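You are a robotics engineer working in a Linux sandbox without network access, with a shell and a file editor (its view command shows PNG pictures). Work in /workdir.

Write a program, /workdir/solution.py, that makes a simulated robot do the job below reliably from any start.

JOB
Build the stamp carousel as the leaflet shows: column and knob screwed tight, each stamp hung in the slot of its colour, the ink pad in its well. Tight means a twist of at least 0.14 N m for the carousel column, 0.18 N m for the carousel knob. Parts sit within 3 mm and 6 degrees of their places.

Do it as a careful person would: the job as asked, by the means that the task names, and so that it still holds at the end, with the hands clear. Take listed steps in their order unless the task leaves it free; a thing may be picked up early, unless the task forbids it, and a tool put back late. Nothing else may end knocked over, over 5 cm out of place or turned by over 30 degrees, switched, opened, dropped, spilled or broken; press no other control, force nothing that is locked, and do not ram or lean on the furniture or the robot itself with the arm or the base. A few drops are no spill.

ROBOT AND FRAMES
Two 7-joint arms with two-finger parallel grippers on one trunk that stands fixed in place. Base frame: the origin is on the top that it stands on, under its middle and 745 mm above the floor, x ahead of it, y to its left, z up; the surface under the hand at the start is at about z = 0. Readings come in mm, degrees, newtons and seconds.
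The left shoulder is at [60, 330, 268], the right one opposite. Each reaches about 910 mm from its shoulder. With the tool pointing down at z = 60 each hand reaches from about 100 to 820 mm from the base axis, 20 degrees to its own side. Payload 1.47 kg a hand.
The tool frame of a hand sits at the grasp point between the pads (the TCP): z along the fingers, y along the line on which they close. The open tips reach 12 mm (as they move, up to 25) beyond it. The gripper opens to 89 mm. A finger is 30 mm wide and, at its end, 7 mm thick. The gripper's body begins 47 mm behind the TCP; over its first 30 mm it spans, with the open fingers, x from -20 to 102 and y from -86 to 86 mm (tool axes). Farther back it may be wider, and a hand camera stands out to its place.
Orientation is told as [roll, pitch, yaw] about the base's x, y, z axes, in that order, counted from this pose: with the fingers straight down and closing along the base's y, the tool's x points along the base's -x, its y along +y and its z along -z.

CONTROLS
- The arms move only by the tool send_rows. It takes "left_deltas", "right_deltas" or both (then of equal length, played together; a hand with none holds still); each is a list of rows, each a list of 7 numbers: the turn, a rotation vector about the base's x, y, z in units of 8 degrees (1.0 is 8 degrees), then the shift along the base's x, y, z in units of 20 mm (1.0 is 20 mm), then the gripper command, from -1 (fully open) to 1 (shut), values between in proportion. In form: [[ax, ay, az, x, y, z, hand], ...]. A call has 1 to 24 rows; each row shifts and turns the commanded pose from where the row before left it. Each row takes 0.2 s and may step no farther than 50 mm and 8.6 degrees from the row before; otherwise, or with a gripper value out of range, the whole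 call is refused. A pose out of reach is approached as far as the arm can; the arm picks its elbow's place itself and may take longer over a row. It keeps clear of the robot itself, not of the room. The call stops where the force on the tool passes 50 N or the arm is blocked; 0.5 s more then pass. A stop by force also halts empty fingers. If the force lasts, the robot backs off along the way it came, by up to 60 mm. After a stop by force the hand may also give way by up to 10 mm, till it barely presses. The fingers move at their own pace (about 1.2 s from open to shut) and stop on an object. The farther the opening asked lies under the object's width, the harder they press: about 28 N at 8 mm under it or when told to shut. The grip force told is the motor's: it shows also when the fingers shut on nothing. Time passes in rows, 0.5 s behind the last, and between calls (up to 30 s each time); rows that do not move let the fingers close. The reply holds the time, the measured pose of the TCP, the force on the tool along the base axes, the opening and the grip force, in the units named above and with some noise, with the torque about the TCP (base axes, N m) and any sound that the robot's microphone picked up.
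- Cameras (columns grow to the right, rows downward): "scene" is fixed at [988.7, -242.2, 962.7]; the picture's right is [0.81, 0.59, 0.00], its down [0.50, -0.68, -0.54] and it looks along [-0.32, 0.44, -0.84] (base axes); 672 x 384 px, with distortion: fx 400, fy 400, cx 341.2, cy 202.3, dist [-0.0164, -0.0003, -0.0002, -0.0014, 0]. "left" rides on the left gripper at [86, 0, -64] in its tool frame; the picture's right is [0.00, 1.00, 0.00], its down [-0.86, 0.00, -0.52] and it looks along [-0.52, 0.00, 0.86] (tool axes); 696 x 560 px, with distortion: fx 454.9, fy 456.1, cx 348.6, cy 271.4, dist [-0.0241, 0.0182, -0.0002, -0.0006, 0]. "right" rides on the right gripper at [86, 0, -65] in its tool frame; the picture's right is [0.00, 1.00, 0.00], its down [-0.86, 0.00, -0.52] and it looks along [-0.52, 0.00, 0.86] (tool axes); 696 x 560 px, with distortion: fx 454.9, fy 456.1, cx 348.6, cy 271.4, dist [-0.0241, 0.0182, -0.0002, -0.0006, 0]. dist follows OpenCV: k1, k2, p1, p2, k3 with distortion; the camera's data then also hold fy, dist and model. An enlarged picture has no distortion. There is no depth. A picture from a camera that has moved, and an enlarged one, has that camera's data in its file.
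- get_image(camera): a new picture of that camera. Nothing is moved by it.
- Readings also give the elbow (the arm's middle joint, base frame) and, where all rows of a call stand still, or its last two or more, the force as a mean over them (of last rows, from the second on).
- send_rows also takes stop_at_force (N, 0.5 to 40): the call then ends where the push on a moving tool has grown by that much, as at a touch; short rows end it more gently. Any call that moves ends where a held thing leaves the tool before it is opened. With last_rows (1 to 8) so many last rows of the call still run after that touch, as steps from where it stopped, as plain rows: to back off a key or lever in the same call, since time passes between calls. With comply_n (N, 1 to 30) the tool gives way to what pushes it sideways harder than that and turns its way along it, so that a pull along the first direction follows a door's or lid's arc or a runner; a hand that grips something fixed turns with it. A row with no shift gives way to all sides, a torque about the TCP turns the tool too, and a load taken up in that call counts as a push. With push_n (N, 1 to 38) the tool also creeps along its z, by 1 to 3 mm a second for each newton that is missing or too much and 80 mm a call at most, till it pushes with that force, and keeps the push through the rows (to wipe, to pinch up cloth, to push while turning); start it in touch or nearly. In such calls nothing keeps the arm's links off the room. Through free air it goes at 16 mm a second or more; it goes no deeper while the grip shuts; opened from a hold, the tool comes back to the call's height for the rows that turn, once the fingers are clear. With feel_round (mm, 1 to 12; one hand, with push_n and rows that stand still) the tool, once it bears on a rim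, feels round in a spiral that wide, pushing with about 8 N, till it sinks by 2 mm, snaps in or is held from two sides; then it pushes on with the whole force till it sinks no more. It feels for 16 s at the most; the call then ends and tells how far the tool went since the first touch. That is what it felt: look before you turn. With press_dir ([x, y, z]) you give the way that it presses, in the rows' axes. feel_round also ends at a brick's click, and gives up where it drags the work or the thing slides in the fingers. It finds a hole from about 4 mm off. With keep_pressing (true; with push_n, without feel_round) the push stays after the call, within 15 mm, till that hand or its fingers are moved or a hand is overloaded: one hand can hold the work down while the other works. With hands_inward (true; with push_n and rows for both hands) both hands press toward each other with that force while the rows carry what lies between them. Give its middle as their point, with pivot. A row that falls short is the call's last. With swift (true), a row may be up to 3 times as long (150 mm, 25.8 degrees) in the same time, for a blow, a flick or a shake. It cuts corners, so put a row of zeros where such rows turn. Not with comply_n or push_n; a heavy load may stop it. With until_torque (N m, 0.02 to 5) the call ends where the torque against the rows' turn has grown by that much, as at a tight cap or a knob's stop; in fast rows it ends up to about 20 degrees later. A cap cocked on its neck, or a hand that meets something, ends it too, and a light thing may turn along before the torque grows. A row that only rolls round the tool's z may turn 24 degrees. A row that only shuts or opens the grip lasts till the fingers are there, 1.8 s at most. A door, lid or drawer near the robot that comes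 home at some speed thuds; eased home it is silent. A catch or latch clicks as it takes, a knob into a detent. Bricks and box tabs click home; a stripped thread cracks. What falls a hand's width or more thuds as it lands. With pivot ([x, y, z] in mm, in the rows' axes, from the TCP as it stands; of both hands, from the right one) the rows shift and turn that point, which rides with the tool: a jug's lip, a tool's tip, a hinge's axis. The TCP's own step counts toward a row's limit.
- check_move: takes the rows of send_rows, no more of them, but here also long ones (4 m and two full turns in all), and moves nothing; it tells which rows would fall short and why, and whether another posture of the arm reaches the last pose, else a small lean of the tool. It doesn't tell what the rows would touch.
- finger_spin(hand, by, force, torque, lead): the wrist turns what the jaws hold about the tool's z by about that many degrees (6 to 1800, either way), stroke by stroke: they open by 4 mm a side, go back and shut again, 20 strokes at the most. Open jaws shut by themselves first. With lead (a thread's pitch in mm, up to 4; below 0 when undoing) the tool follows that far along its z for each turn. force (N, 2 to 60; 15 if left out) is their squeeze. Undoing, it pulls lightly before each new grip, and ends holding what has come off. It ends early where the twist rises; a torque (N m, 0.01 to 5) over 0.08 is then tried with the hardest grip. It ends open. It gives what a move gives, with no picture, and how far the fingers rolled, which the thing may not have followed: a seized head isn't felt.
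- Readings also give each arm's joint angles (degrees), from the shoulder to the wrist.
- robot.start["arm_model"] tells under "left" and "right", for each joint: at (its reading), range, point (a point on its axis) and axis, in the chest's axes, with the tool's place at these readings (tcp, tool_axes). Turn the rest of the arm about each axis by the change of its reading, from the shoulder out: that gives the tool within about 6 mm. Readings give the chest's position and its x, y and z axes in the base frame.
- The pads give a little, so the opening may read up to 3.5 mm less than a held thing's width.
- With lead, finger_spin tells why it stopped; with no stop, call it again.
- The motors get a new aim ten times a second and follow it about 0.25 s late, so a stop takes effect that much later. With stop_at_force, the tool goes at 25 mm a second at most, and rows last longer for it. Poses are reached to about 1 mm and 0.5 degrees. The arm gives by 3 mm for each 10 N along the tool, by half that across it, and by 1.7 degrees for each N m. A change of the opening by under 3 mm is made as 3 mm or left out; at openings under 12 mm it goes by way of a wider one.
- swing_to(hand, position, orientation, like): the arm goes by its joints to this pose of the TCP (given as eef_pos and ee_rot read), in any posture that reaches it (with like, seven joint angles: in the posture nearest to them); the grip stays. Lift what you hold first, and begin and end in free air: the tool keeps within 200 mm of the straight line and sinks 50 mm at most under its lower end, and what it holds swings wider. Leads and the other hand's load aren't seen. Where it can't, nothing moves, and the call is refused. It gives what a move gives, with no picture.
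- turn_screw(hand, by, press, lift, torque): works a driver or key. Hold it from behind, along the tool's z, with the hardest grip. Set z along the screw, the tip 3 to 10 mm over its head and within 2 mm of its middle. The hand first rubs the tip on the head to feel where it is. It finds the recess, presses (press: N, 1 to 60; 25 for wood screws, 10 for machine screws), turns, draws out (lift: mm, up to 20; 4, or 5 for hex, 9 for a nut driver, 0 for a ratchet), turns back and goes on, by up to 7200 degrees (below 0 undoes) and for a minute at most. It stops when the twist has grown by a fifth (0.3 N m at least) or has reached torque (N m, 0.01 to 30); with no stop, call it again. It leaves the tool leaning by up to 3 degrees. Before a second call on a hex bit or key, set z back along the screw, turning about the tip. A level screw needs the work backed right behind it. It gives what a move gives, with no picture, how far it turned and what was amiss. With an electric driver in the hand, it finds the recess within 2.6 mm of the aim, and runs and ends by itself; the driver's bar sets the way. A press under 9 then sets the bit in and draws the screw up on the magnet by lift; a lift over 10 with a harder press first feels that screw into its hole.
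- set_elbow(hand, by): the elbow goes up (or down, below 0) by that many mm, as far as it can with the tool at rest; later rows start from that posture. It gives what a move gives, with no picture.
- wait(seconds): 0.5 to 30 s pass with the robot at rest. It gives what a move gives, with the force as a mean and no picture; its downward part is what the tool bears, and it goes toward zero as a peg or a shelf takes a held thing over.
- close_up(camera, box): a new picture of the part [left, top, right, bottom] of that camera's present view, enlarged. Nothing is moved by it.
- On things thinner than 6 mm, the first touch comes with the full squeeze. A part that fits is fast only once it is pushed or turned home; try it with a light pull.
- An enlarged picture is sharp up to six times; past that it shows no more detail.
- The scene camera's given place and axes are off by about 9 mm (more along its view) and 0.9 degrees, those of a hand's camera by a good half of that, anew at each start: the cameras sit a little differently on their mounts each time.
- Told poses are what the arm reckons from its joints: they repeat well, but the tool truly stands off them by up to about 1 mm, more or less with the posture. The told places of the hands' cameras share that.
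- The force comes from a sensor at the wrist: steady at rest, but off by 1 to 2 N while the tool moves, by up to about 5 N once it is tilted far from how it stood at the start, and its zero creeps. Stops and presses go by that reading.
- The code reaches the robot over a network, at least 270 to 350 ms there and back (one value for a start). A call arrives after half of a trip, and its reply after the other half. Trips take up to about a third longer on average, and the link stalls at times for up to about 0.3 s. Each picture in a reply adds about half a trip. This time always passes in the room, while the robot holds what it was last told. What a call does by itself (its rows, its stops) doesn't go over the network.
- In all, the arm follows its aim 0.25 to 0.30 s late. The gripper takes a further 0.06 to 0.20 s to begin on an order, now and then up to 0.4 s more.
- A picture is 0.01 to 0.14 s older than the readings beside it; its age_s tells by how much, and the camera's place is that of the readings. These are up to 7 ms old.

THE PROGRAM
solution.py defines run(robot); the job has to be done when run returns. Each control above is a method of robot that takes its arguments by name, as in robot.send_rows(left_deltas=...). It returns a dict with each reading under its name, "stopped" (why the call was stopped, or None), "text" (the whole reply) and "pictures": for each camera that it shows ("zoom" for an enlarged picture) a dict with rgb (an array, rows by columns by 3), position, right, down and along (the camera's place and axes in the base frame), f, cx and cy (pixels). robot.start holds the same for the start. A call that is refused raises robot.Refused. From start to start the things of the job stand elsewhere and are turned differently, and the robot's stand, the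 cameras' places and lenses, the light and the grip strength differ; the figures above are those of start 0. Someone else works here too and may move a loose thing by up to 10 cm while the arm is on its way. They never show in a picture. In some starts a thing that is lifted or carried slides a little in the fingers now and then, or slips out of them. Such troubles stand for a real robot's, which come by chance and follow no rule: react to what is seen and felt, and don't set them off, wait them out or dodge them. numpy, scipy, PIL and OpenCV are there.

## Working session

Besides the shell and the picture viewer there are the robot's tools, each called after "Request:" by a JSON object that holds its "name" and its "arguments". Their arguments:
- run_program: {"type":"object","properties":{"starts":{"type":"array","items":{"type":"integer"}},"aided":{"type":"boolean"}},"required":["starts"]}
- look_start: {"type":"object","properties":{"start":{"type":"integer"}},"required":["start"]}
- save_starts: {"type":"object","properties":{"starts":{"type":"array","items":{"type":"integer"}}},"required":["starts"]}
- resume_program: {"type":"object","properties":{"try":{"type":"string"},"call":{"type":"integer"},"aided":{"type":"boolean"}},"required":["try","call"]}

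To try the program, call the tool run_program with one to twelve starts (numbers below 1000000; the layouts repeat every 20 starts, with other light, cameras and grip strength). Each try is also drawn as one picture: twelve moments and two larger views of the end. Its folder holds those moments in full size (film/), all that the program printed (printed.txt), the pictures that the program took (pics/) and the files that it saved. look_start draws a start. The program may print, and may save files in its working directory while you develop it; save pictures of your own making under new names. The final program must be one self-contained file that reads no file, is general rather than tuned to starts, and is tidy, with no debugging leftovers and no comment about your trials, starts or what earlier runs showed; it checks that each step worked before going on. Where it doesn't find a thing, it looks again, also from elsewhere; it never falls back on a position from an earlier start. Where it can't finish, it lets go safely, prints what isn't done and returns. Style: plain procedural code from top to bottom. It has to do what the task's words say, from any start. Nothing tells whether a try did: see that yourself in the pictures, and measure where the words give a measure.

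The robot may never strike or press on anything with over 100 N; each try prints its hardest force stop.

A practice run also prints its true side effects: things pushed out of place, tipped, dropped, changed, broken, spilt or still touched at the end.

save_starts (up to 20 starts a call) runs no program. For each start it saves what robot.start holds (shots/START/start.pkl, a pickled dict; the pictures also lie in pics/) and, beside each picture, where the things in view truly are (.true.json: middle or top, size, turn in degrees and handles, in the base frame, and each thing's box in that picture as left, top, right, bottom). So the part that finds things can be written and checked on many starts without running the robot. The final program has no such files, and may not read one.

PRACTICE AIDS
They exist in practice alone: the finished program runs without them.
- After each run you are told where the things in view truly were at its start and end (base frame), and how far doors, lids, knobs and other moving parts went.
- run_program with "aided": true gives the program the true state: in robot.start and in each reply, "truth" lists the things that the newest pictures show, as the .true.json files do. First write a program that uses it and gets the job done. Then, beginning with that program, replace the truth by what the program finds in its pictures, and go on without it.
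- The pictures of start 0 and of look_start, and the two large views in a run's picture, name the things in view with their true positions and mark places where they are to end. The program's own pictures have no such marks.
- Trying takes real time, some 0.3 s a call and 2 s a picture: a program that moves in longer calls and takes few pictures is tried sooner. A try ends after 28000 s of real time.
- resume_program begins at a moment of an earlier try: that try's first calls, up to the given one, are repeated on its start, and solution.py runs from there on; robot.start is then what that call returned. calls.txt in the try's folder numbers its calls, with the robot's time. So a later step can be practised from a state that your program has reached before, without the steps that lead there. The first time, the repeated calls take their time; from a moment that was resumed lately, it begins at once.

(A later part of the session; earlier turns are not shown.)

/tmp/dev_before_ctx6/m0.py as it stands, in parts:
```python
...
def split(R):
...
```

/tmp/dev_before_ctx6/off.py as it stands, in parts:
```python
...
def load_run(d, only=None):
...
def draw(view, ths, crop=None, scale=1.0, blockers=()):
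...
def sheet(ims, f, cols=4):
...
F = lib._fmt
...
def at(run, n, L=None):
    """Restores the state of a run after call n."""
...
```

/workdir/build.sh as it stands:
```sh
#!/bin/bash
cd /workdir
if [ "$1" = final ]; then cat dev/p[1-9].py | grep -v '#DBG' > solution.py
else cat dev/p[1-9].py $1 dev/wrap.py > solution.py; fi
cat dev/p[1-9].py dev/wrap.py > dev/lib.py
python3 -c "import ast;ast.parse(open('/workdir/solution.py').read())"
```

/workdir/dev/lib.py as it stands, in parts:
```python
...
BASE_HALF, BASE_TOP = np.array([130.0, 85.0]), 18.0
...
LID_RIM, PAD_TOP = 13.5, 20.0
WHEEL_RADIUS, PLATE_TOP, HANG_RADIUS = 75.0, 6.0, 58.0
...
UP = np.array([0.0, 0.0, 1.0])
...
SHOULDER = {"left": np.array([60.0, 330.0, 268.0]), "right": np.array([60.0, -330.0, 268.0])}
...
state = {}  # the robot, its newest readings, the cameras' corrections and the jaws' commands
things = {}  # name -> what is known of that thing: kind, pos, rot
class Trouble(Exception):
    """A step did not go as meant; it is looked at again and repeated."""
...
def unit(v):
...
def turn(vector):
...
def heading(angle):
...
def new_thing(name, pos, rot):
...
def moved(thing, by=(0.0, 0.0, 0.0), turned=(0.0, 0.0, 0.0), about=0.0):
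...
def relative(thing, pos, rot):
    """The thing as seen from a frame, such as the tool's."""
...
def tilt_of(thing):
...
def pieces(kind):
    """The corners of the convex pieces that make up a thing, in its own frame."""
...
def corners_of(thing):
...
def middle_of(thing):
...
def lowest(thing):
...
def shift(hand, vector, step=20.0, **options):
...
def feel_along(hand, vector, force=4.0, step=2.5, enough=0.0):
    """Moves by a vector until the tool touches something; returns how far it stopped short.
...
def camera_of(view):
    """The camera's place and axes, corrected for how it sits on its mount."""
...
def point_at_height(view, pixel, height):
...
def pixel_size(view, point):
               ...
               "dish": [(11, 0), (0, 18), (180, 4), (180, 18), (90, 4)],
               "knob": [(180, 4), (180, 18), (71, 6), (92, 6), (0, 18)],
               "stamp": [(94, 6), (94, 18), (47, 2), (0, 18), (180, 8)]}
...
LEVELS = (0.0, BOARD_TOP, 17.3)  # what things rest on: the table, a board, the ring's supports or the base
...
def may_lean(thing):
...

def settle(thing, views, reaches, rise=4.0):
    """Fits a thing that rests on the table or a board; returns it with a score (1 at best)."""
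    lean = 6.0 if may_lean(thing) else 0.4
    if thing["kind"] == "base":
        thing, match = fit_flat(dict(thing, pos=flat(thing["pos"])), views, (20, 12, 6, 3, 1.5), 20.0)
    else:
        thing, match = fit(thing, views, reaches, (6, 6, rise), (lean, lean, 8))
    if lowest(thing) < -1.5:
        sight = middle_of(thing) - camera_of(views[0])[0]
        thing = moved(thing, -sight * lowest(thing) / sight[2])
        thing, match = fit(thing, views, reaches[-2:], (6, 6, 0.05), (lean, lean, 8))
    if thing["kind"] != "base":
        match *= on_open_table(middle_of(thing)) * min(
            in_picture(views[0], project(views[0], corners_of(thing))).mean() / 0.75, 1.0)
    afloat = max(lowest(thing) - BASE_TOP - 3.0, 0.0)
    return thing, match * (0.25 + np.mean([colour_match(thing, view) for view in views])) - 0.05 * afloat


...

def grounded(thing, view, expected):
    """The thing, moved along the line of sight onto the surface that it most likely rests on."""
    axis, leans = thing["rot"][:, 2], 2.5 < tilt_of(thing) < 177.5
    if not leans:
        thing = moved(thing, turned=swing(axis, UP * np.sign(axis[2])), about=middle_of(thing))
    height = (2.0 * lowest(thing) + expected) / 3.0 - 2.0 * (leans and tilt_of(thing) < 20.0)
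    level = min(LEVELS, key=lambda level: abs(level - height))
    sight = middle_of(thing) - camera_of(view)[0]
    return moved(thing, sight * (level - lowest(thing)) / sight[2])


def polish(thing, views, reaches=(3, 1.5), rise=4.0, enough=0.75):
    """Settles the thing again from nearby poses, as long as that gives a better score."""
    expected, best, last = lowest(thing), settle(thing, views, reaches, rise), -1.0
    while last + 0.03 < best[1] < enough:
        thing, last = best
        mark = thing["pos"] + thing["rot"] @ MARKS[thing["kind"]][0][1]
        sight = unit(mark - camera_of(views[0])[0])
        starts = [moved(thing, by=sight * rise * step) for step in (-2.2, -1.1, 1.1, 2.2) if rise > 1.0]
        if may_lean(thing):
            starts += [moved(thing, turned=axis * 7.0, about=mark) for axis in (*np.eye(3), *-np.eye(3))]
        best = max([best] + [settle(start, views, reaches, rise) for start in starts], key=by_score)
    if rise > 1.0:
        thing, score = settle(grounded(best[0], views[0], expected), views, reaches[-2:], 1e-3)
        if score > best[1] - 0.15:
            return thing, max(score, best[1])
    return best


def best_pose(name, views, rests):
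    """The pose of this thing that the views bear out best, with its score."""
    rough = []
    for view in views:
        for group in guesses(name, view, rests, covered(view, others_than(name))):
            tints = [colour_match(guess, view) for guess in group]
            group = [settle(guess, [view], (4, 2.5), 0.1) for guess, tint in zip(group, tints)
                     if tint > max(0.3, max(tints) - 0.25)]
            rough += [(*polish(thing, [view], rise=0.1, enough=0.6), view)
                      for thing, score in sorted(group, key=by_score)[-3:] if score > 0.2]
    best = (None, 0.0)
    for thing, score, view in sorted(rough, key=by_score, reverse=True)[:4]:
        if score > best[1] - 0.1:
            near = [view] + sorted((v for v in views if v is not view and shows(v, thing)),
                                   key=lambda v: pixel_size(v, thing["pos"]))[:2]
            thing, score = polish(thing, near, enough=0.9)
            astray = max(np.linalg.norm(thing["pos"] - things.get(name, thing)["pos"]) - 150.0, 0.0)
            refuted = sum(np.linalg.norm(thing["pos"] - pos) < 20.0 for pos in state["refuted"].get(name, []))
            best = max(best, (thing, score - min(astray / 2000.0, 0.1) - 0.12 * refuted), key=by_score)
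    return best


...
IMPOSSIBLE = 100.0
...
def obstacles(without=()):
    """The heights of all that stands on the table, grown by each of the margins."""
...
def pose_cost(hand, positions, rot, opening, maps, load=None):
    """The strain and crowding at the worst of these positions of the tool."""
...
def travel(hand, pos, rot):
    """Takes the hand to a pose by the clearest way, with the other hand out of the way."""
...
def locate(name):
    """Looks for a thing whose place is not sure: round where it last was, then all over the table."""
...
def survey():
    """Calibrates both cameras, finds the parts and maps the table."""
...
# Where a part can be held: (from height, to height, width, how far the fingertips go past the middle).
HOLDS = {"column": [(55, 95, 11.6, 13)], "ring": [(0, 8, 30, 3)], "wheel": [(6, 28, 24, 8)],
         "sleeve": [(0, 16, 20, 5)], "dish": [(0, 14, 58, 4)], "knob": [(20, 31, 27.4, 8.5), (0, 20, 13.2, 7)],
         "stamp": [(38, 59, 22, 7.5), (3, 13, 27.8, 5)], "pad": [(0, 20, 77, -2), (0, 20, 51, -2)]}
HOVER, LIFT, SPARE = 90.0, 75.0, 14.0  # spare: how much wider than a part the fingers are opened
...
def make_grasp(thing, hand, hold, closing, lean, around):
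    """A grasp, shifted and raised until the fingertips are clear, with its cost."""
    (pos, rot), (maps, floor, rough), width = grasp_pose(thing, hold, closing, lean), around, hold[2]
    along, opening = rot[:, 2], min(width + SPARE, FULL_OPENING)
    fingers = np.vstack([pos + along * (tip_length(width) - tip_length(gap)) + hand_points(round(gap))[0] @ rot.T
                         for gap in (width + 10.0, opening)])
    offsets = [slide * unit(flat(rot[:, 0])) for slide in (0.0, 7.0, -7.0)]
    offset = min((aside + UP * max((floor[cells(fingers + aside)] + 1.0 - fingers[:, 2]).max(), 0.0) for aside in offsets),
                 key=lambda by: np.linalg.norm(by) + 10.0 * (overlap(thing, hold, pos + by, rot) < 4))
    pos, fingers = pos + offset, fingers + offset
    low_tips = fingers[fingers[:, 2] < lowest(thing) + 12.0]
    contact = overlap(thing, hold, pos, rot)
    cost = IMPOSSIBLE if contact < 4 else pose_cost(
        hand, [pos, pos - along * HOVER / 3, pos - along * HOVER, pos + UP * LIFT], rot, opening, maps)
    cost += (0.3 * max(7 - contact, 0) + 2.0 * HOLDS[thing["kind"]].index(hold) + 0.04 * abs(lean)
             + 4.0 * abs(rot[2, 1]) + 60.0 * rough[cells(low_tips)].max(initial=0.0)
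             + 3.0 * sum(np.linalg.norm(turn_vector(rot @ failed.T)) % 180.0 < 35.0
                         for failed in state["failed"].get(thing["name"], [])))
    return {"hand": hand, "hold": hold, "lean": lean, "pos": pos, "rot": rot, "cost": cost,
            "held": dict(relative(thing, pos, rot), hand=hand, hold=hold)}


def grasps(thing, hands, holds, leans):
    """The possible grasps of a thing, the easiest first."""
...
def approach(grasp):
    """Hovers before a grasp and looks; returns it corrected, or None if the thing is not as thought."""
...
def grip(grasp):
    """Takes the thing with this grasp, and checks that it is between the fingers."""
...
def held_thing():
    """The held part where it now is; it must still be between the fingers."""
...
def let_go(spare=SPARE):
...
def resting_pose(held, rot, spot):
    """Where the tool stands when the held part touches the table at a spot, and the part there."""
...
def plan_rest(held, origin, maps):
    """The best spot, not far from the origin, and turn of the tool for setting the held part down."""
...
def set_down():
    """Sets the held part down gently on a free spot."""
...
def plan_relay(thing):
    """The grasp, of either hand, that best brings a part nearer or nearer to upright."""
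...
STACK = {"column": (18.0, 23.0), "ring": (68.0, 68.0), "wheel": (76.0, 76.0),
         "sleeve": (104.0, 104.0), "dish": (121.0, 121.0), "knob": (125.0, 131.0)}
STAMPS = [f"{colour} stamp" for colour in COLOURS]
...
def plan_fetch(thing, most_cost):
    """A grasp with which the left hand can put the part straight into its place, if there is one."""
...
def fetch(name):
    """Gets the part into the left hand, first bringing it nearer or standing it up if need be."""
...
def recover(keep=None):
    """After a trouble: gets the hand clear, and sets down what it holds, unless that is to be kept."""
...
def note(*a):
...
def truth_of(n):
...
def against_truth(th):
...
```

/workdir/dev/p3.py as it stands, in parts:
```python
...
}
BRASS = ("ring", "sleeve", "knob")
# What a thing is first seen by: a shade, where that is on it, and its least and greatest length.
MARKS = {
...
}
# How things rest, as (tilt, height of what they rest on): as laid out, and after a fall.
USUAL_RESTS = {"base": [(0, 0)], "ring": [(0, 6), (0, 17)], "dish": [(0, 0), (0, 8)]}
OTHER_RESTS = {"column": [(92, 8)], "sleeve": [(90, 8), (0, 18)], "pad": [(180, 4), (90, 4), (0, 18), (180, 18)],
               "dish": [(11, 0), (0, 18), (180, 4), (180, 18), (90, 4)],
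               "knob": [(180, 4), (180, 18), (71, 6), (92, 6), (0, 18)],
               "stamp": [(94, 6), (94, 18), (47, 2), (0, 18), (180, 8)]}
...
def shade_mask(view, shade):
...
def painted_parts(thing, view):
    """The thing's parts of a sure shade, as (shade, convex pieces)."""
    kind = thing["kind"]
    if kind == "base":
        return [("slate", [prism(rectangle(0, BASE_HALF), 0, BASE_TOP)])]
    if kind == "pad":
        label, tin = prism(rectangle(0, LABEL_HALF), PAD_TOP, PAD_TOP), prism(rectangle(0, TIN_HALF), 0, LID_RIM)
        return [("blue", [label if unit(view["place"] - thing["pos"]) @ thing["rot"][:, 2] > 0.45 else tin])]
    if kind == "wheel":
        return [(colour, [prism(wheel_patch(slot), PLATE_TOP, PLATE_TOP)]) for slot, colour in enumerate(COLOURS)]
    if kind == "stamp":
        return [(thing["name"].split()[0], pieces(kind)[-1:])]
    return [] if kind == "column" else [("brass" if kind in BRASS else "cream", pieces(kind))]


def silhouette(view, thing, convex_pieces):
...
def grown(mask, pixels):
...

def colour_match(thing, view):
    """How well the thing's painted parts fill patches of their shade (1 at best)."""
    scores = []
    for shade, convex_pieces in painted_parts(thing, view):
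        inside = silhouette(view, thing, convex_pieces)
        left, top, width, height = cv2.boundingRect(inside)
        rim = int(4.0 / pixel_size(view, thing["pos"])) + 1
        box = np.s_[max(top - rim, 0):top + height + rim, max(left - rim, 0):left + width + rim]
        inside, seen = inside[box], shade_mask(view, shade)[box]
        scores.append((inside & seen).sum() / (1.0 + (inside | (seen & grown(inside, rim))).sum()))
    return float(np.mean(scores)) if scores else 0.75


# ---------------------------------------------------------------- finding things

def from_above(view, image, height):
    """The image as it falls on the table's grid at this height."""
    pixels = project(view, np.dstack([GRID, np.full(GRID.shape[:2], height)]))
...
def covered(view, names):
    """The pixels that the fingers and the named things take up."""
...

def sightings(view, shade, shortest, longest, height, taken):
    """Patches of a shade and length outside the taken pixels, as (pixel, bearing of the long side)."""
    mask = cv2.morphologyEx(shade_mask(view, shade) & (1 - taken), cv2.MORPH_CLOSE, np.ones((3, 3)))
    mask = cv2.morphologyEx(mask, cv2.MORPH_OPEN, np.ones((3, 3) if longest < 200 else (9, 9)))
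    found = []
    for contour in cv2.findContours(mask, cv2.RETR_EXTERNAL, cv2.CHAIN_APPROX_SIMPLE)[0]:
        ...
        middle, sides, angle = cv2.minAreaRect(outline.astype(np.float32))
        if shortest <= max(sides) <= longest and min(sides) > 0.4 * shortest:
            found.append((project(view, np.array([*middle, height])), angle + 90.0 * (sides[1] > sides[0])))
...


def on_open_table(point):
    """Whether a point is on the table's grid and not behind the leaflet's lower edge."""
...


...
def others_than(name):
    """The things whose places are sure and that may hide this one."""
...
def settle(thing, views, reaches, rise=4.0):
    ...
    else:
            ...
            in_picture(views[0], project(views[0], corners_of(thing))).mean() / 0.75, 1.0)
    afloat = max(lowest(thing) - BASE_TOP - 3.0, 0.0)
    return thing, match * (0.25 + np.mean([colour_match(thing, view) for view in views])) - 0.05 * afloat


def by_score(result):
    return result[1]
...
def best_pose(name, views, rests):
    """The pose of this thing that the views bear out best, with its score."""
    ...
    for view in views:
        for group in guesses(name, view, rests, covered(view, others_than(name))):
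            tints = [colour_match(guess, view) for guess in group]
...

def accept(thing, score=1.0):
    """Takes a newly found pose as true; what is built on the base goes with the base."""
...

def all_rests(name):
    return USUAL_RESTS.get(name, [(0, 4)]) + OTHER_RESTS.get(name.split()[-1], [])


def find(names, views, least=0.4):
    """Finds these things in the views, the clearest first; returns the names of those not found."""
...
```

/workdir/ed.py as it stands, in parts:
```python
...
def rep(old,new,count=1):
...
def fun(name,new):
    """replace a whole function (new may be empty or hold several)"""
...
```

View /workdir/v/a.png

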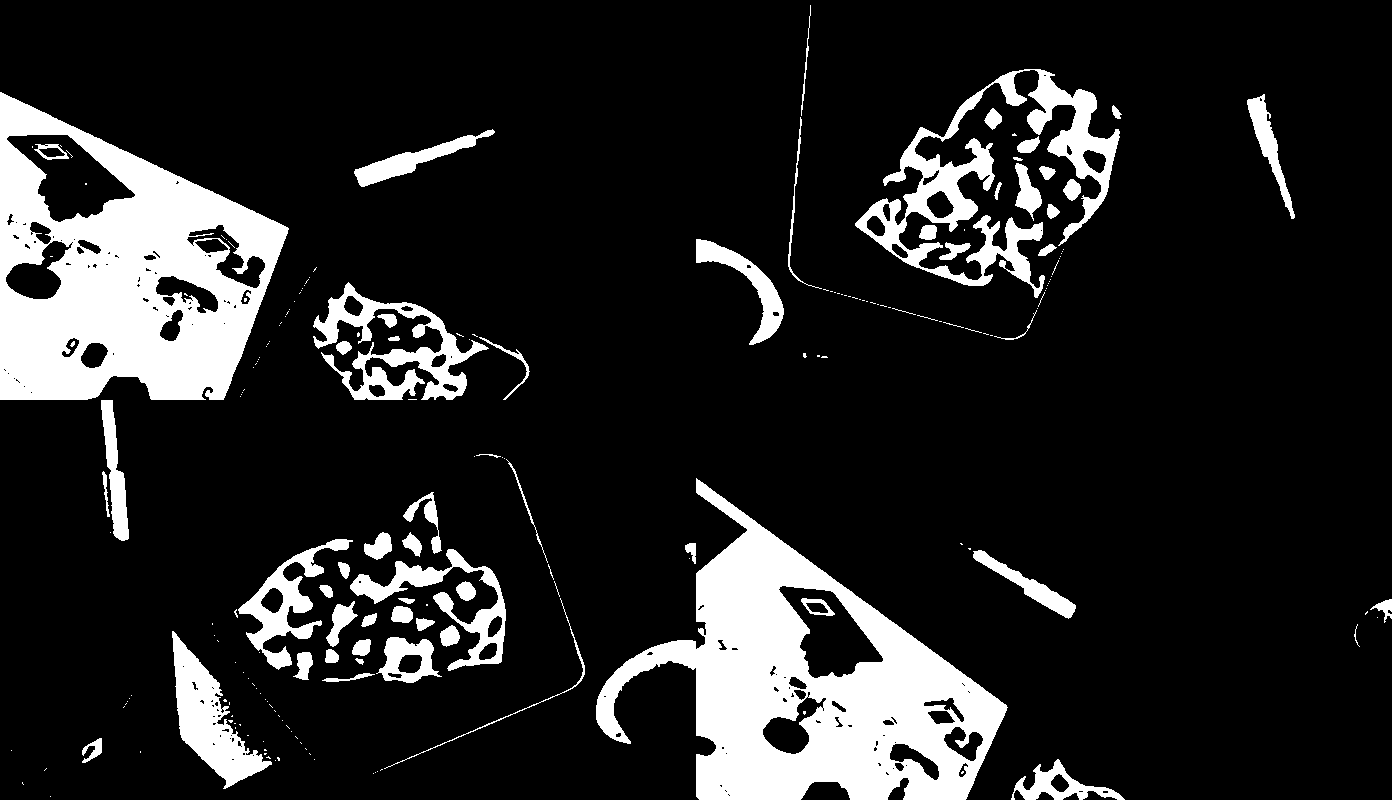

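```bash
cd /workdir && python3 - <<'E'
from ed import *
s=open('dev/p3.py').read()
a=s.index('# What a thing is first seen by'); b=s.index('# How things rest')
s=s[:a]+'''# What a thing is first seen by: a shade, where that is on it, its least and greatest length, and least width.
MARKS = {
    "base": [("slate", (0, 0, BASE_TOP), 235, 330, 94)],
    "column": [("steel", (0, 0, 110), 4, 45, 1.6), ("steel", (0, 0, 49.6), 8, 30, 3.2),
               ("steel", (0, 0, 51), 80, 135, 8), ("steel", (0, 0, 58), 80, 135, 8)],
    "ring": [("brass", (0, 0, 4), 22, 48, 8.8)],
    "wheel": [("teal", (0, 33, PLATE_TOP), 18, 45, 7.2), ("pink", (-23, -23, PLATE_TOP), 18, 45, 7.2)],
    "sleeve": [("brass", (0, 0, 8), 15, 45, 6)],
    "dish": [("hole", (0, 0, 4), 3, 11, 1.2)],
    "knob": [("brass", (0, 0, 23), 20, 65, 8)],
    "stamp": [(None, (0, 0, 49), 15, 50, 6)],
    "pad": [("blue", (0, 0, PAD_TOP), 45, 95, 18), ("blue", (0, 0, 3), 70, 105, 28)],
}
'''+s[b:]
open('dev/p3.py','w').write(s)
rep('''    return [] if kind == "column" else [("brass" if kind in BRASS else "cream", pieces(kind))]
''','''    if kind == "column":  # while it stands, it mirrors the table
        return [("steel", pieces(kind))] if tilt_of(thing) > 45.0 else []
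    return [("brass" if kind in BRASS else "cream", pieces(kind))]
''')
rep('''def sightings(view, shade, shortest, longest, height, taken):
    """Patches of a shade and length outside''','''def sightings(view, shade, shortest, longest, narrowest, height, taken):
    """Patches of a shade and size outside''')
rep('''min(sides) > 0.4 * shortest''','''min(sides) > narrowest''')
fun('guesses', '''
def guesses(name, view, rests):
    """For each patch in the view, the poses at rest in which the thing would explain it."""
    kind = name.split()[-1]
    taken = covered(view, [other for other in others_than(name) if kind != "column" or other == "leaflet"])
    for shade, mark, *size in MARKS[kind]:
        for pixel, angle in sightings(view, shade or name.split()[0], *size, mark[2] * (size[0] < 80), taken):
            if not on_open_table(point_at_height(view, pixel, 15.0)):
                continue
            all_round = angle + np.arange(0, 360, 15)
            level_yaws = {"base": [angle, angle + 180], "pad": [angle + 90], "wheel": all_round}.get(kind, [0])
            if name == "base" and name in things:  # a push does not turn it end for end
                level_yaws = [yaw for yaw in level_yaws if heading(yaw) @ things[name]["rot"][:, 0] >= 0.0]
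            group = []
            for tilt, ground in rests:
                for yaw in all_round if tilt % 180 else level_yaws:
                    rot = turn(UP * yaw) @ turn([0, tilt, 0])
                    height = ground - lowest(new_thing(name, np.zeros(3), rot)) + (rot @ mark)[2]
                    group.append(new_thing(name, point_at_height(view, pixel, height) - rot @ mark, rot))
            if group:
                yield group
''')
rep('''mark[2] * (size[0] < 80), taken''','''mark[2] if size[0] < 80 else BASE_TOP, taken''')
rep('''guesses(name, view, rests, covered(view, others_than(name)))''','''guesses(name, view, rests)''')
rep('''HOLDS = {"column": [(55, 95, 11.6, 13)],''','''HOLDS = {"column": [(55, 95, 11.6, 13), (20, 48, 21.6, 8)],''')
rep('''    cost = IMPOSSIBLE if contact < 4 else pose_cost(''','''    across, _, ahead = corners_of(relative(thing, pos, rot)).T
    pokes_palm = ((ahead < -42.0) & (np.abs(across) < 62.0)).any()
    cost = IMPOSSIBLE if contact < 4 or pokes_palm else pose_cost(''')
rep('''"column": [(92, 8)],''','''"column": [(91, 4), (88, 16)],''')
E
./build.sh; cd dev; cat > t24.py <<'E'
from off import *
import time
for run,ns in [('023_start14',[46,51,53]),('023_start3',[47,49,53])]:
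    L,V,T=load_run('/workdir/runs/'+run, only=ns)
    for v in V:
        if v['n'] not in ns: continue
        at(run,ns[0],L); state['doubtful'].add('column'); state['truth']={t['name']:t for l in L['log'][:ns[0]] for t in l[3] or []}
        t=time.time(); a=best_pose('column',[v],[(0,4)]); b=best_pose('column',[v],OTHER_RESTS['column'])
        print(run,v['n'],F(a),F(b),b[0] and against_truth(b[0]),b[0] and colour_match(b[0],v),'%.1fs'%(time.time()-t))
        if v['n']==ns[0]: keep=b[0]
    accept(keep)
    for k in range(3):
        g=plan_fetch(things['column'],100)
        if g: print('direct',g['cost']); break
        g=plan_relay(things['column']); 
        if not g: print('none'); break
        r=plan_rest(g['held'],things['column']['pos'],obstacles(['column'])); print(g['hand'],g['hold'],g['lean'],F(g['cost']),F(r['thing']),F(r['cost']))
        things['column']=new_thing('column',r['thing']['pos'],r['thing']['rot'])
E
python3 t24.py
```

```text
023_start14 46 [<column [350.4 -109.6 8.0] t0.4>-30 y0.4> 0.48] [<column [442.8 12.8 18.8] t87.5>-40 y-39.3> 0.95] E[-0.3 -0.1 1.4] t89 y49.0 0.7415441176470589 4.0s
023_start14 51 [<column [266.8 -143.7 -0.0] t0.0>37 y-0.2> 0.38] [<column [442.2 13.7 18.8] t88.5>-39 y-122.0> 0.44] E[-0.7 1.1 0.3] t89 y49.0 0.46539526299600126 9.0s
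023_start14 53 [<column [259.5 -200.8 -0.0] t0.5>-85 y23.3> 0.48] [<column [519.5 -44.6 10.8] t89.9>141 y52.6> 0.35] E[-15.8 17.9 -9.1] t89 y49.0 0.4673802242609582 13.0s
right (55, 95, 11.6, 13) 45 10.83 <column [518.0 102.0 0.0] t0.0>-40 y-40.0> 5.55
direct 4.065401385628388e-07
023_start3 47 [<column [350.9 -100.5 8.0] t0.2>29 y-0.0> 0.42] [<column [487.3 81.6 38.4] t109.9>107 y-96.9> 0.64] E[1.9 0.1 7.2] t90 y-169.0 0.6373225152129818 4.3s
023_start3 49 [<column [467.3 114.1 8.0] t0.4>-180 y-0.3> 0.46] [<column [479.0 75.2 10.8] t89.9>100 y11.3> 0.64] E[-0.1 -1.2 -0.1] t90 y-169.0 0.7596732588134136 1.9s
023_start3 53 [<column [483.3 595.1 8.0] t0.6>0 y0.1> 0.37] [<column [482.6 86.7 18.8] t88.4>102 y-174.4> 0.45] E[1.1 9.8 9.5] t90 y-169.0 0.552191235059761 2.1s
left (55, 95, 11.6, 13) 55 5.52 <column [474.0 -58.0 0.0] t0.0>-80 y-71.4> 7.61
direct 3.094594196644104e-08
```

```bash
cd /workdir && python3 - <<'E'
from ed import *
fun('colour_match','''
def colour_match(thing, view):
    """How well the thing's painted parts fill patches of their shade (1 at best)."""
    scores = []
    for shade, convex_pieces in painted_parts(thing, view):
        inside = silhouette(view, thing, convex_pieces)
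        left, top, width, height = cv2.boundingRect(inside)
        rim = int(4.0 / pixel_size(view, thing["pos"])) + 1
        box = np.s_[max(top - rim, 0):top + height + rim, max(left - rim, 0):left + width + rim]
        inside, seen = inside[box], shade_mask(view, shade)[box]
        around = grown(inside, rim) - inside
        if shade == "steel" and tilt_of(thing) < 45.0:  # upright steel mirrors the table
            scores.append(0.75 - 0.75 * (seen & around).sum() / (1.0 + around.sum()))
        else:
            scores.append((inside & seen).sum() / (1.0 + inside.sum() + (seen & around).sum()))
    return float(np.mean(scores))
''')
rep('''    if kind == "column":  # while it stands, it mirrors the table
        return [("steel", pieces(kind))] if tilt_of(thing) > 45.0 else []
    return [("brass" if kind in BRASS else "cream", pieces(kind))]
''','''    return [({"column": "steel", "dish": "cream"}.get(kind, "brass"), pieces(kind))]
''')
rep('''BRASS = ("ring", "sleeve", "knob")
''','')
rep('''    afloat = max(lowest(thing) - BASE_TOP - 3.0, 0.0)
    return thing, match * (0.25 + np.mean([colour_match(thing, view) for view in views])) - 0.05 * afloat
''','''    afloat = max(lowest(thing) - BASE_TOP - 3.0, 0.0)
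    askew = min(abs(tilt_of(thing) - tilt) for tilt, _ in all_rests(thing["name"]))
    tint = np.mean([colour_match(thing, view) for view in views])
    return thing, match * (0.25 + tint) - 0.05 * afloat - 0.005 * askew
''')
fun('all_rests','')
rep('''def on_open_table(point):''','''def all_rests(name):
    return USUAL_RESTS.get(name, [(0, 4)]) + OTHER_RESTS.get(name.split()[-1], [])


def on_open_table(point):''')
E
grep -n "BRASS" dev/p*.py; grep -n -B3 -A3 "^def find(" dev/p3.py | head -12; ./build.sh; cd dev; python3 t24.py | cut -c1-180; cat > t25.py <<'E'
from off import *
import time
for run in sys.argv[1:]:
    L,V,T=load_run('/workdir/runs/'+run, only=list(range(1,37))); V=[v for v in V if v['n']<37 and not v['zoom']][:13]
    n=max(v['n'] for v in V if v['hand']=='right'); V=[v for v in V if v['n']<=n]; at(run,n-1,L); state['truth']=T; state['readings']=L['log'][n-1][2]
    out=[]; lib.note=lambda *a: out.append('%s %.2f %s'%(a[1]['name'][:3],a[2],a[3].split(' t')[0][1:])) if a[0]=='found' else out.append(F(a))
    t=time.time(); find([k for k in ('pad',*STAMPS,*STACK) if k not in things], V[5:]+V[1:5:2]); print(run,'%.0fs'%(time.time()-t),' '.join(out))
E
python3 t25.py 023_start3 023_start10 023_start13
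```

```text
272-    state["doubtful"].discard(thing["name"])
273-
274-
275:def find(names, views, least=0.4):
276-    """Finds these things in the views, the clearest first; returns the names of those not found."""
277-    found = {}
278-    for name in names:
023_start14 46 [<column [350.4 -109.6 8.0] t0.4>-30 y0.4> 0.37] [<column [442.8 12.8 18.8] t87.5>-40 y-39.3> 0.95] E[-0.3 -0.1 1.4] t89 y49.0 0.7415441176470589 4.0s
023_start14 51 [<column [265.6 -53.1 -0.0] t0.2>52 y-0.3> 0.32] [<column [442.2 13.7 18.8] t88.5>-39 y-122.0> 0.44] E[-0.7 1.1 0.3] t89 y49.0 0.46539526299600126 8.0s
023_start14 53 [<column [345.8 -182.7 -0.0] t0.3>-92 y0.8> 0.37] [<column [519.5 -44.6 10.8] t89.9>141 y52.6> 0.34] E[-15.8 17.9 -9.1] t89 y49.0 0.4673802242609582 10.4s
right (55, 95, 11.6, 13) 45 10.83 <column [518.0 102.0 0.0] t0.0>-40 y-40.0> 5.55
direct 4.065401385628388e-07
023_start3 47 [<column [350.9 -100.5 8.0] t0.2>29 y-0.0> 0.31] [<column [487.3 81.6 38.4] t109.9>107 y-96.9> 0.58] E[1.9 0.1 7.2] t90 y-169.0 0.6373225152129818 3.9s
023_start3 49 [<column [467.1 114.4 8.0] t0.4>-180 y0.0> 0.37] [<column [479.1 75.2 10.8] t89.9>100 y-170.5> 0.63] E[-0.0 -1.2 -0.1] t90 y-169.0 0.7628288055196205 2.0s
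023_start3 53 [<column [483.3 595.1 8.0] t0.6>0 y0.1> 0.32] [<column [482.6 86.7 18.8] t88.4>102 y-174.4> 0.45] E[1.1 9.8 9.5] t90 y-169.0 0.552191235059761 2.2s
left (55, 95, 11.6, 13) 55 5.52 <column [474.0 -58.0 0.0] t0.0>-80 y-71.4> 7.61
direct 3.094594196644104e-08
023_start3 23s pad 1.02 [-0.3 -0.0 -0.0] yel 0.85 [0.5 -0.9 -0.0] gre 0.69 [1.0 -0.8 -0.0] blu 0.61 [0.3 -0.6 -0.0] pur 0.68 [0.4 -0.5 -0.0] pin 0.78 [0.4 -0.9 -0.0] red 0.83 [0.7 -0.9 -0.0] col 0.79 [-0.8 -0.9 0.5] rin 0.86 [0.3 -0.0 1.8] sle 0.83 [-0.5 -0.4 0.0] dis 0.94 [0.6 1.1 -0.0] kno 0.88 [0.1 -0.1 2.6] ora 0.73 [0.7 -0.6 -0.4] tea 0.59 [0.7 -1.0 -0.3]
023_start10 36s pad 0.75 [-1.4 -0.1 -0.1] blu 0.60 [-1.4 0.0 -0.0] pur 0.68 [-0.9 -0.6 -0.0] pin 0.76 [-1.2 0.1 -0.0] red 0.72 [-1.1 -0.1 -0.0] ora 0.84 [-1.0 0.0 -0.0] col 0.75 [-0.6 0.4 0.5] rin 0.92 [-0.1 0.5 0.3] sle 0.84 [0.0 0.3 -0.0] dis 0.92 [-0.1 0.4 -0.1] kno 1.03 [-0.3 0.8 -0.0] yel 0.74 [-0.8 -0.5 1.7] tea 0.67 [-1.0 0.3 -0.2] gre 0.43 [-1.3 -0.1 0.6]
023_start13 23s pad 1.02 [-0.8 -0.5 -0.0] yel 0.94 [-0.1 -0.7 -0.0] gre 0.68 [0.1 -0.9 -0.0] tea 0.74 [-0.2 -1.0 -0.0] blu 0.68 [0.0 -0.7 -0.0] red 0.89 [0.0 -0.8 0.0] ora 0.85 [-0.1 -0.7 -0.0] col 0.75 [0.7 -0.4 0.5] rin 0.87 [0.3 -1.2 0.3] sle 0.80 [0.5 -0.8 -0.0] dis 0.85 [0.4 -1.0 -0.0] pur 0.79 [-0.4 -0.0 0.6] kno 0.78 [-0.5 -1.3 1.1] pin 0.72 [-0.1 -1.1 0.1]
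```

```bash
cd /workdir/dev && cat > t26.py <<'E'
from off import *
run='023_start3'; L,V,T=load_run('/workdir/runs/'+run, only=[47,49,53]); V=[v for v in V if v['n'] in(47,49,53)]
at(run,47,L); state['doubtful'].add('column')
th=best_pose('column',[V[1]],OTHER_RESTS['column'])[0]; bad=best_pose('column',[V[0]],OTHER_RESTS['column'])[0]
for v in V: print(F(settle(th,[v],(2,1.5),0.01)), F(polish(th,[v])))
for g in guesses('column',V[0],[(91,4)]):
    t=[colour_match(x,V[0]) for x in g]; b=g[int(np.argmax(t))]
    if np.linalg.norm(b['pos']-th['pos'])<130: print(F(b),F(max(t)),F(settle(b,[V[0]],(4,2.5),0.1)))
sheet([draw(V[0],[th],(middle_of(th),70,450)),draw(V[0],[bad],(middle_of(th),70,450)),draw(V[1],[th],(middle_of(th),70,450))],'/workdir/v/a.png',3)
E
python3 t26.py
```

```text
[<column [481.2 75.2 15.0] t97.8>103 y-143.2> 0.69] [<column [484.2 78.0 26.1] t104.8>105 y-129.1> 0.70]
[<column [479.1 75.2 10.8] t89.9>100 y-170.5> 0.62] [<column [479.1 75.2 10.7] t89.9>100 y-170.4> 0.63]
[<column [478.8 73.9 10.8] t91.6>99 y-165.6> 0.37] [<column [478.6 76.0 12.8] t92.1>99 y-159.6> 0.43]
<column [479.3 75.7 15.7] t91.0>101 y-79.1> 0.65 [<column [482.7 76.4 20.1] t101.4>104 y-70.0> 0.64]
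<column [480.5 68.8 15.7] t91.0>101 y-79.1> 0.63 [<column [482.7 75.3 19.2] t107.8>107 y-72.1> 0.59]
```

View /workdir/v/a.png

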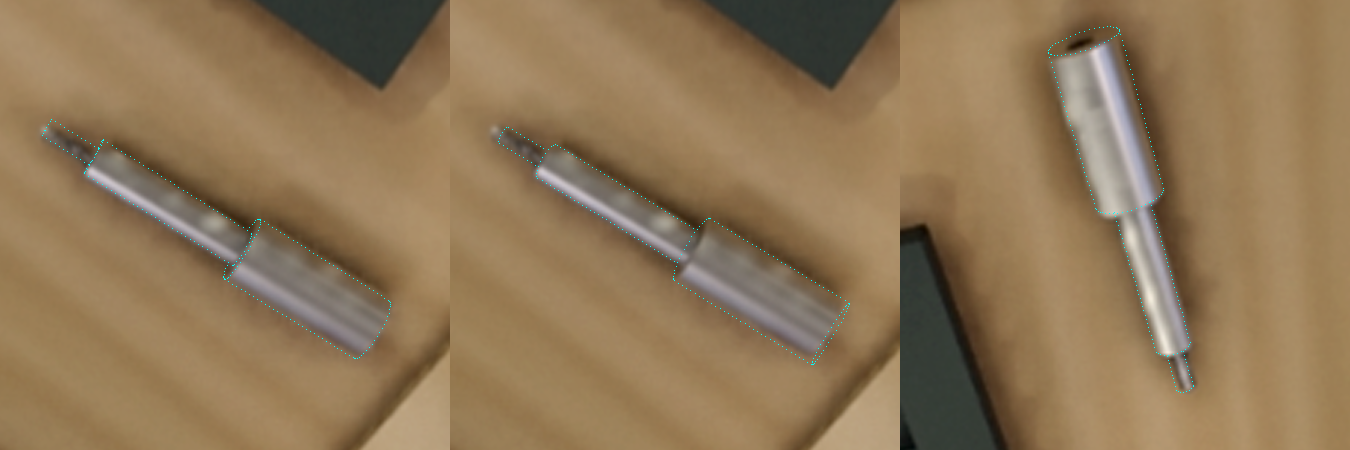

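```bash
cd /workdir && python3 - <<'E'
from ed import *
fun('grounded','''
def resting_tilt(thing):
    return min((tilt for tilt, _ in all_rests(thing["name"])), key=lambda tilt: abs(tilt - tilt_of(thing)))


def grounded(thing, view, expected):
    """The thing as it most likely rests: at its usual tilt, and moved along the line of sight onto a surface."""
    tilt, usual = tilt_of(thing), resting_tilt(thing)
    if abs(usual - tilt) < (25.0 if 60 < usual < 120 else 2.5):
        thing = moved(thing, turned=unit(np.cross(UP, thing["rot"][:, 2])) * (usual - tilt), about=middle_of(thing))
    height = (2.0 * lowest(thing) + expected) / 3.0 - 2.0 * (2.5 < tilt < 20.0)
    level = min(LEVELS, key=lambda level: abs(level - height))
    sight = middle_of(thing) - camera_of(view)[0]
    return moved(thing, sight * (level - lowest(thing)) / sight[2])
''')
rep('''    askew = min(abs(tilt_of(thing) - tilt) for tilt, _ in all_rests(thing["name"]))
''','''    askew = abs(tilt_of(thing) - resting_tilt(thing))
''')
rep('''def settle(thing, views, reaches, rise=4.0):''','''def settle(thing, views, reaches, rise=4.0, lean=None):''')
rep('''    lean = 6.0 if may_lean(thing) else 0.4
''','''    lean = lean or (6.0 if may_lean(thing) else 0.4)
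''')
rep('''views, reaches[-2:], 1e-3)''','''views, reaches[-2:], 1e-3, 1e-3)''')
rep('''            rough += [(*polish(thing, [view], rise=0.1, enough=0.6), view)
                      for thing, score in sorted(group, key=by_score)[-3:] if score > 0.2]''','''            rough += [(*polish(thing, [view], rise=0.1, enough=0.6), view)
                      for thing, score in sorted(group, key=by_score)[-3:] if score > 0.2]''')
rep('''"column": [(91, 4), (88, 16)],''','''"column": [(90, 4), (90, 16)],''')
rep('''(71, 6), (92, 6)''','''(70, 6), (94, 6)''')
E
./build.sh; cd dev; python3 t24.py | cut -c1-180;  python3 t25.py 023_start10 023_start13
```

```text
023_start14 46 [<column [350.7 -110.0 8.0] t0.0>-38 y0.4> 0.37] [<column [442.7 12.8 18.8] t90.0>-40 y-130.3> 0.93] E[-0.9 -0.7 -1.2] t89 y49.0 0.7520630157539385 3.6s
023_start14 51 [<column [269.9 -41.7 8.0] t0.0>121 y-0.0> 0.30] [<column [442.8 14.1 18.8] t90.0>-42 y48.0> 0.35] E[-2.0 -0.7 -1.2] t89 y49.0 0.429607250755287 7.9s
023_start14 53 [<column [345.8 -183.1 -0.0] t0.0>-82 y0.8> 0.37] [<column [519.4 -44.6 10.8] t90.0>141 y50.9> 0.35] E[-15.8 17.9 -9.2] t89 y49.0 0.46871008939974457 10.0s
right (20, 48, 21.6, 8) 15 10.29 <column [512.4 32.3 10.8] t90.0>100 y10.0> 25.96
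left (55, 95, 11.6, 13) 45 3.60 <column [518.0 102.0 0.0] t0.0>80 y80.0> 5.47
direct 4.065435508093763e-07
023_start3 47 [<column [351.1 -100.4 8.0] t0.0>17 y-0.0> 0.31] [<column [483.8 76.1 10.8] t90.0>104 y-166.0> 0.58] E[0.4 -1.1 -0.2] t90 y-169.0 0.620732208967503 4.2s
023_start3 49 [<column [466.8 114.4 8.0] t0.0>-179 y-0.3> 0.37] [<column [479.0 75.2 10.8] t90.0>100 y-170.3> 0.65] E[-0.0 -1.1 -0.2] t90 y-169.0 0.7621714778112882 2.1s
023_start3 53 [<column [483.5 595.1 8.0] t0.0>31 y0.0> 0.32] [<column [467.2 200.9 28.0] t90.0>-81 y-171.0> 0.43] E[7.5 7.2 17.0] t90 y-169.0 0.46808510638297873 2.6s
left (55, 95, 11.6, 13) 45 4.11 <column [474.0 -58.0 0.0] t0.0>-100 y-97.6> 5.27
direct 3.094689420579019e-08
023_start10 41s pad 0.75 [-1.4 -0.1 -0.0] blu 0.60 [-1.3 0.0 -0.0] pur 0.68 [-0.9 -0.6 -0.0] pin 0.76 [-1.3 0.0 0.0] red 0.71 [-1.1 -0.1 -0.0] ora 0.84 [-1.0 0.1 0.0] col 0.75 [-0.6 0.4 0.5] rin 0.92 [-0.1 0.5 0.3] sle 0.84 [0.0 0.3 0.0] dis 0.92 [-0.5 0.2 0.4] kno 1.04 [-0.2 0.8 -0.0] yel 0.74 [-0.8 -0.5 1.7] tea 0.67 [-1.0 0.3 -0.0] gre 0.43 [-1.2 0.1 -0.0]
023_start13 25s pad 1.02 [-0.8 -0.5 0.0] yel 0.94 [-0.1 -0.7 0.0] gre 0.68 [0.1 -0.9 0.0] tea 0.74 [-0.1 -1.0 0.0] blu 0.68 [0.0 -0.7 0.0] red 0.89 [0.0 -0.8 0.0] ora 0.85 [-0.1 -0.7 -0.0] col 0.75 [0.7 -0.4 0.5] rin 0.87 [0.3 -1.2 0.3] sle 0.80 [0.5 -0.8 0.0] dis 0.85 [0.4 -1.0 0.0] pur 0.79 [-0.4 0.0 -0.1] kno 0.78 [-0.5 -1.3 1.1] pin 0.72 [-0.2 -1.1 -0.1]
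```

```bash
cd /workdir && cat > dev/e30.py <<'E'

def tumble(name, tilt):
    global resting_way
    for _ in range(4):
        thing = locate(name)
        options = grasps(thing, SHOULDER, HOLDS[thing["kind"]][:1], (-45, 45, -35, 35) if tilt > 70 else (0, 15))
        if not options or (tilt > 70 and options[0]["hand"] == "right" and _ == 0):
            fetch(name); set_down(); continue
        grasp = approach(options[0])
        if grasp: break
    else: raise Trouble("dev: no tumble grasp")
    grip(grasp); hand = grasp["hand"]; shift(hand, UP * LIFT); held = state["held"]
    axis = held["rot"][:, 2]; side = unit(np.cross([0.0, 1.0, 0.0], axis)); side = -side * np.sign(side[2])
    keep = resting_way
    resting_way = lambda held: (np.cos(np.radians(tilt)) * axis + np.sin(np.radians(tilt)) * side, 0.0)
    try: plan = plan_rest(held, held_thing()["pos"], obstacles())
    finally: resting_way = keep
    if plan["cost"] >= IMPOSSIBLE: raise Trouble("dev: no tumble spot")
    pos = resting_pose(held, plan["rot"], plan["spot"])[0]
    travel(hand, pos + UP * 90, plan["rot"]); feel_along(hand, -UP * 62)
    let_go(); state["doubtful"].add(name)


def main():
    survey()
    for name, tilt in (("dish", 118), ("pad", 112), ("column", 45), ("sleeve", 85), ("knob", 100)):
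        try: tumble(name, tilt)
        except Trouble as trouble:
            note("DEV TROUBLE", name, trouble)
            try: recover()
            except Trouble as trouble: note("DEV TROUBLE", name, trouble); return
        note("TUMBLED", name)
        for attempt in range(4):
            try:
                if attempt: recover()
                fetch(name); set_down(); note("RECOVERED", name, attempt, truth_of(name)); print(name, "ok", attempt); break
            except Trouble as trouble:
                note("TROUBLE", trouble); print(name, trouble)
        if state["held"]: recover()
E
./build.sh dev/e30.py
```

```text
(no output)
```

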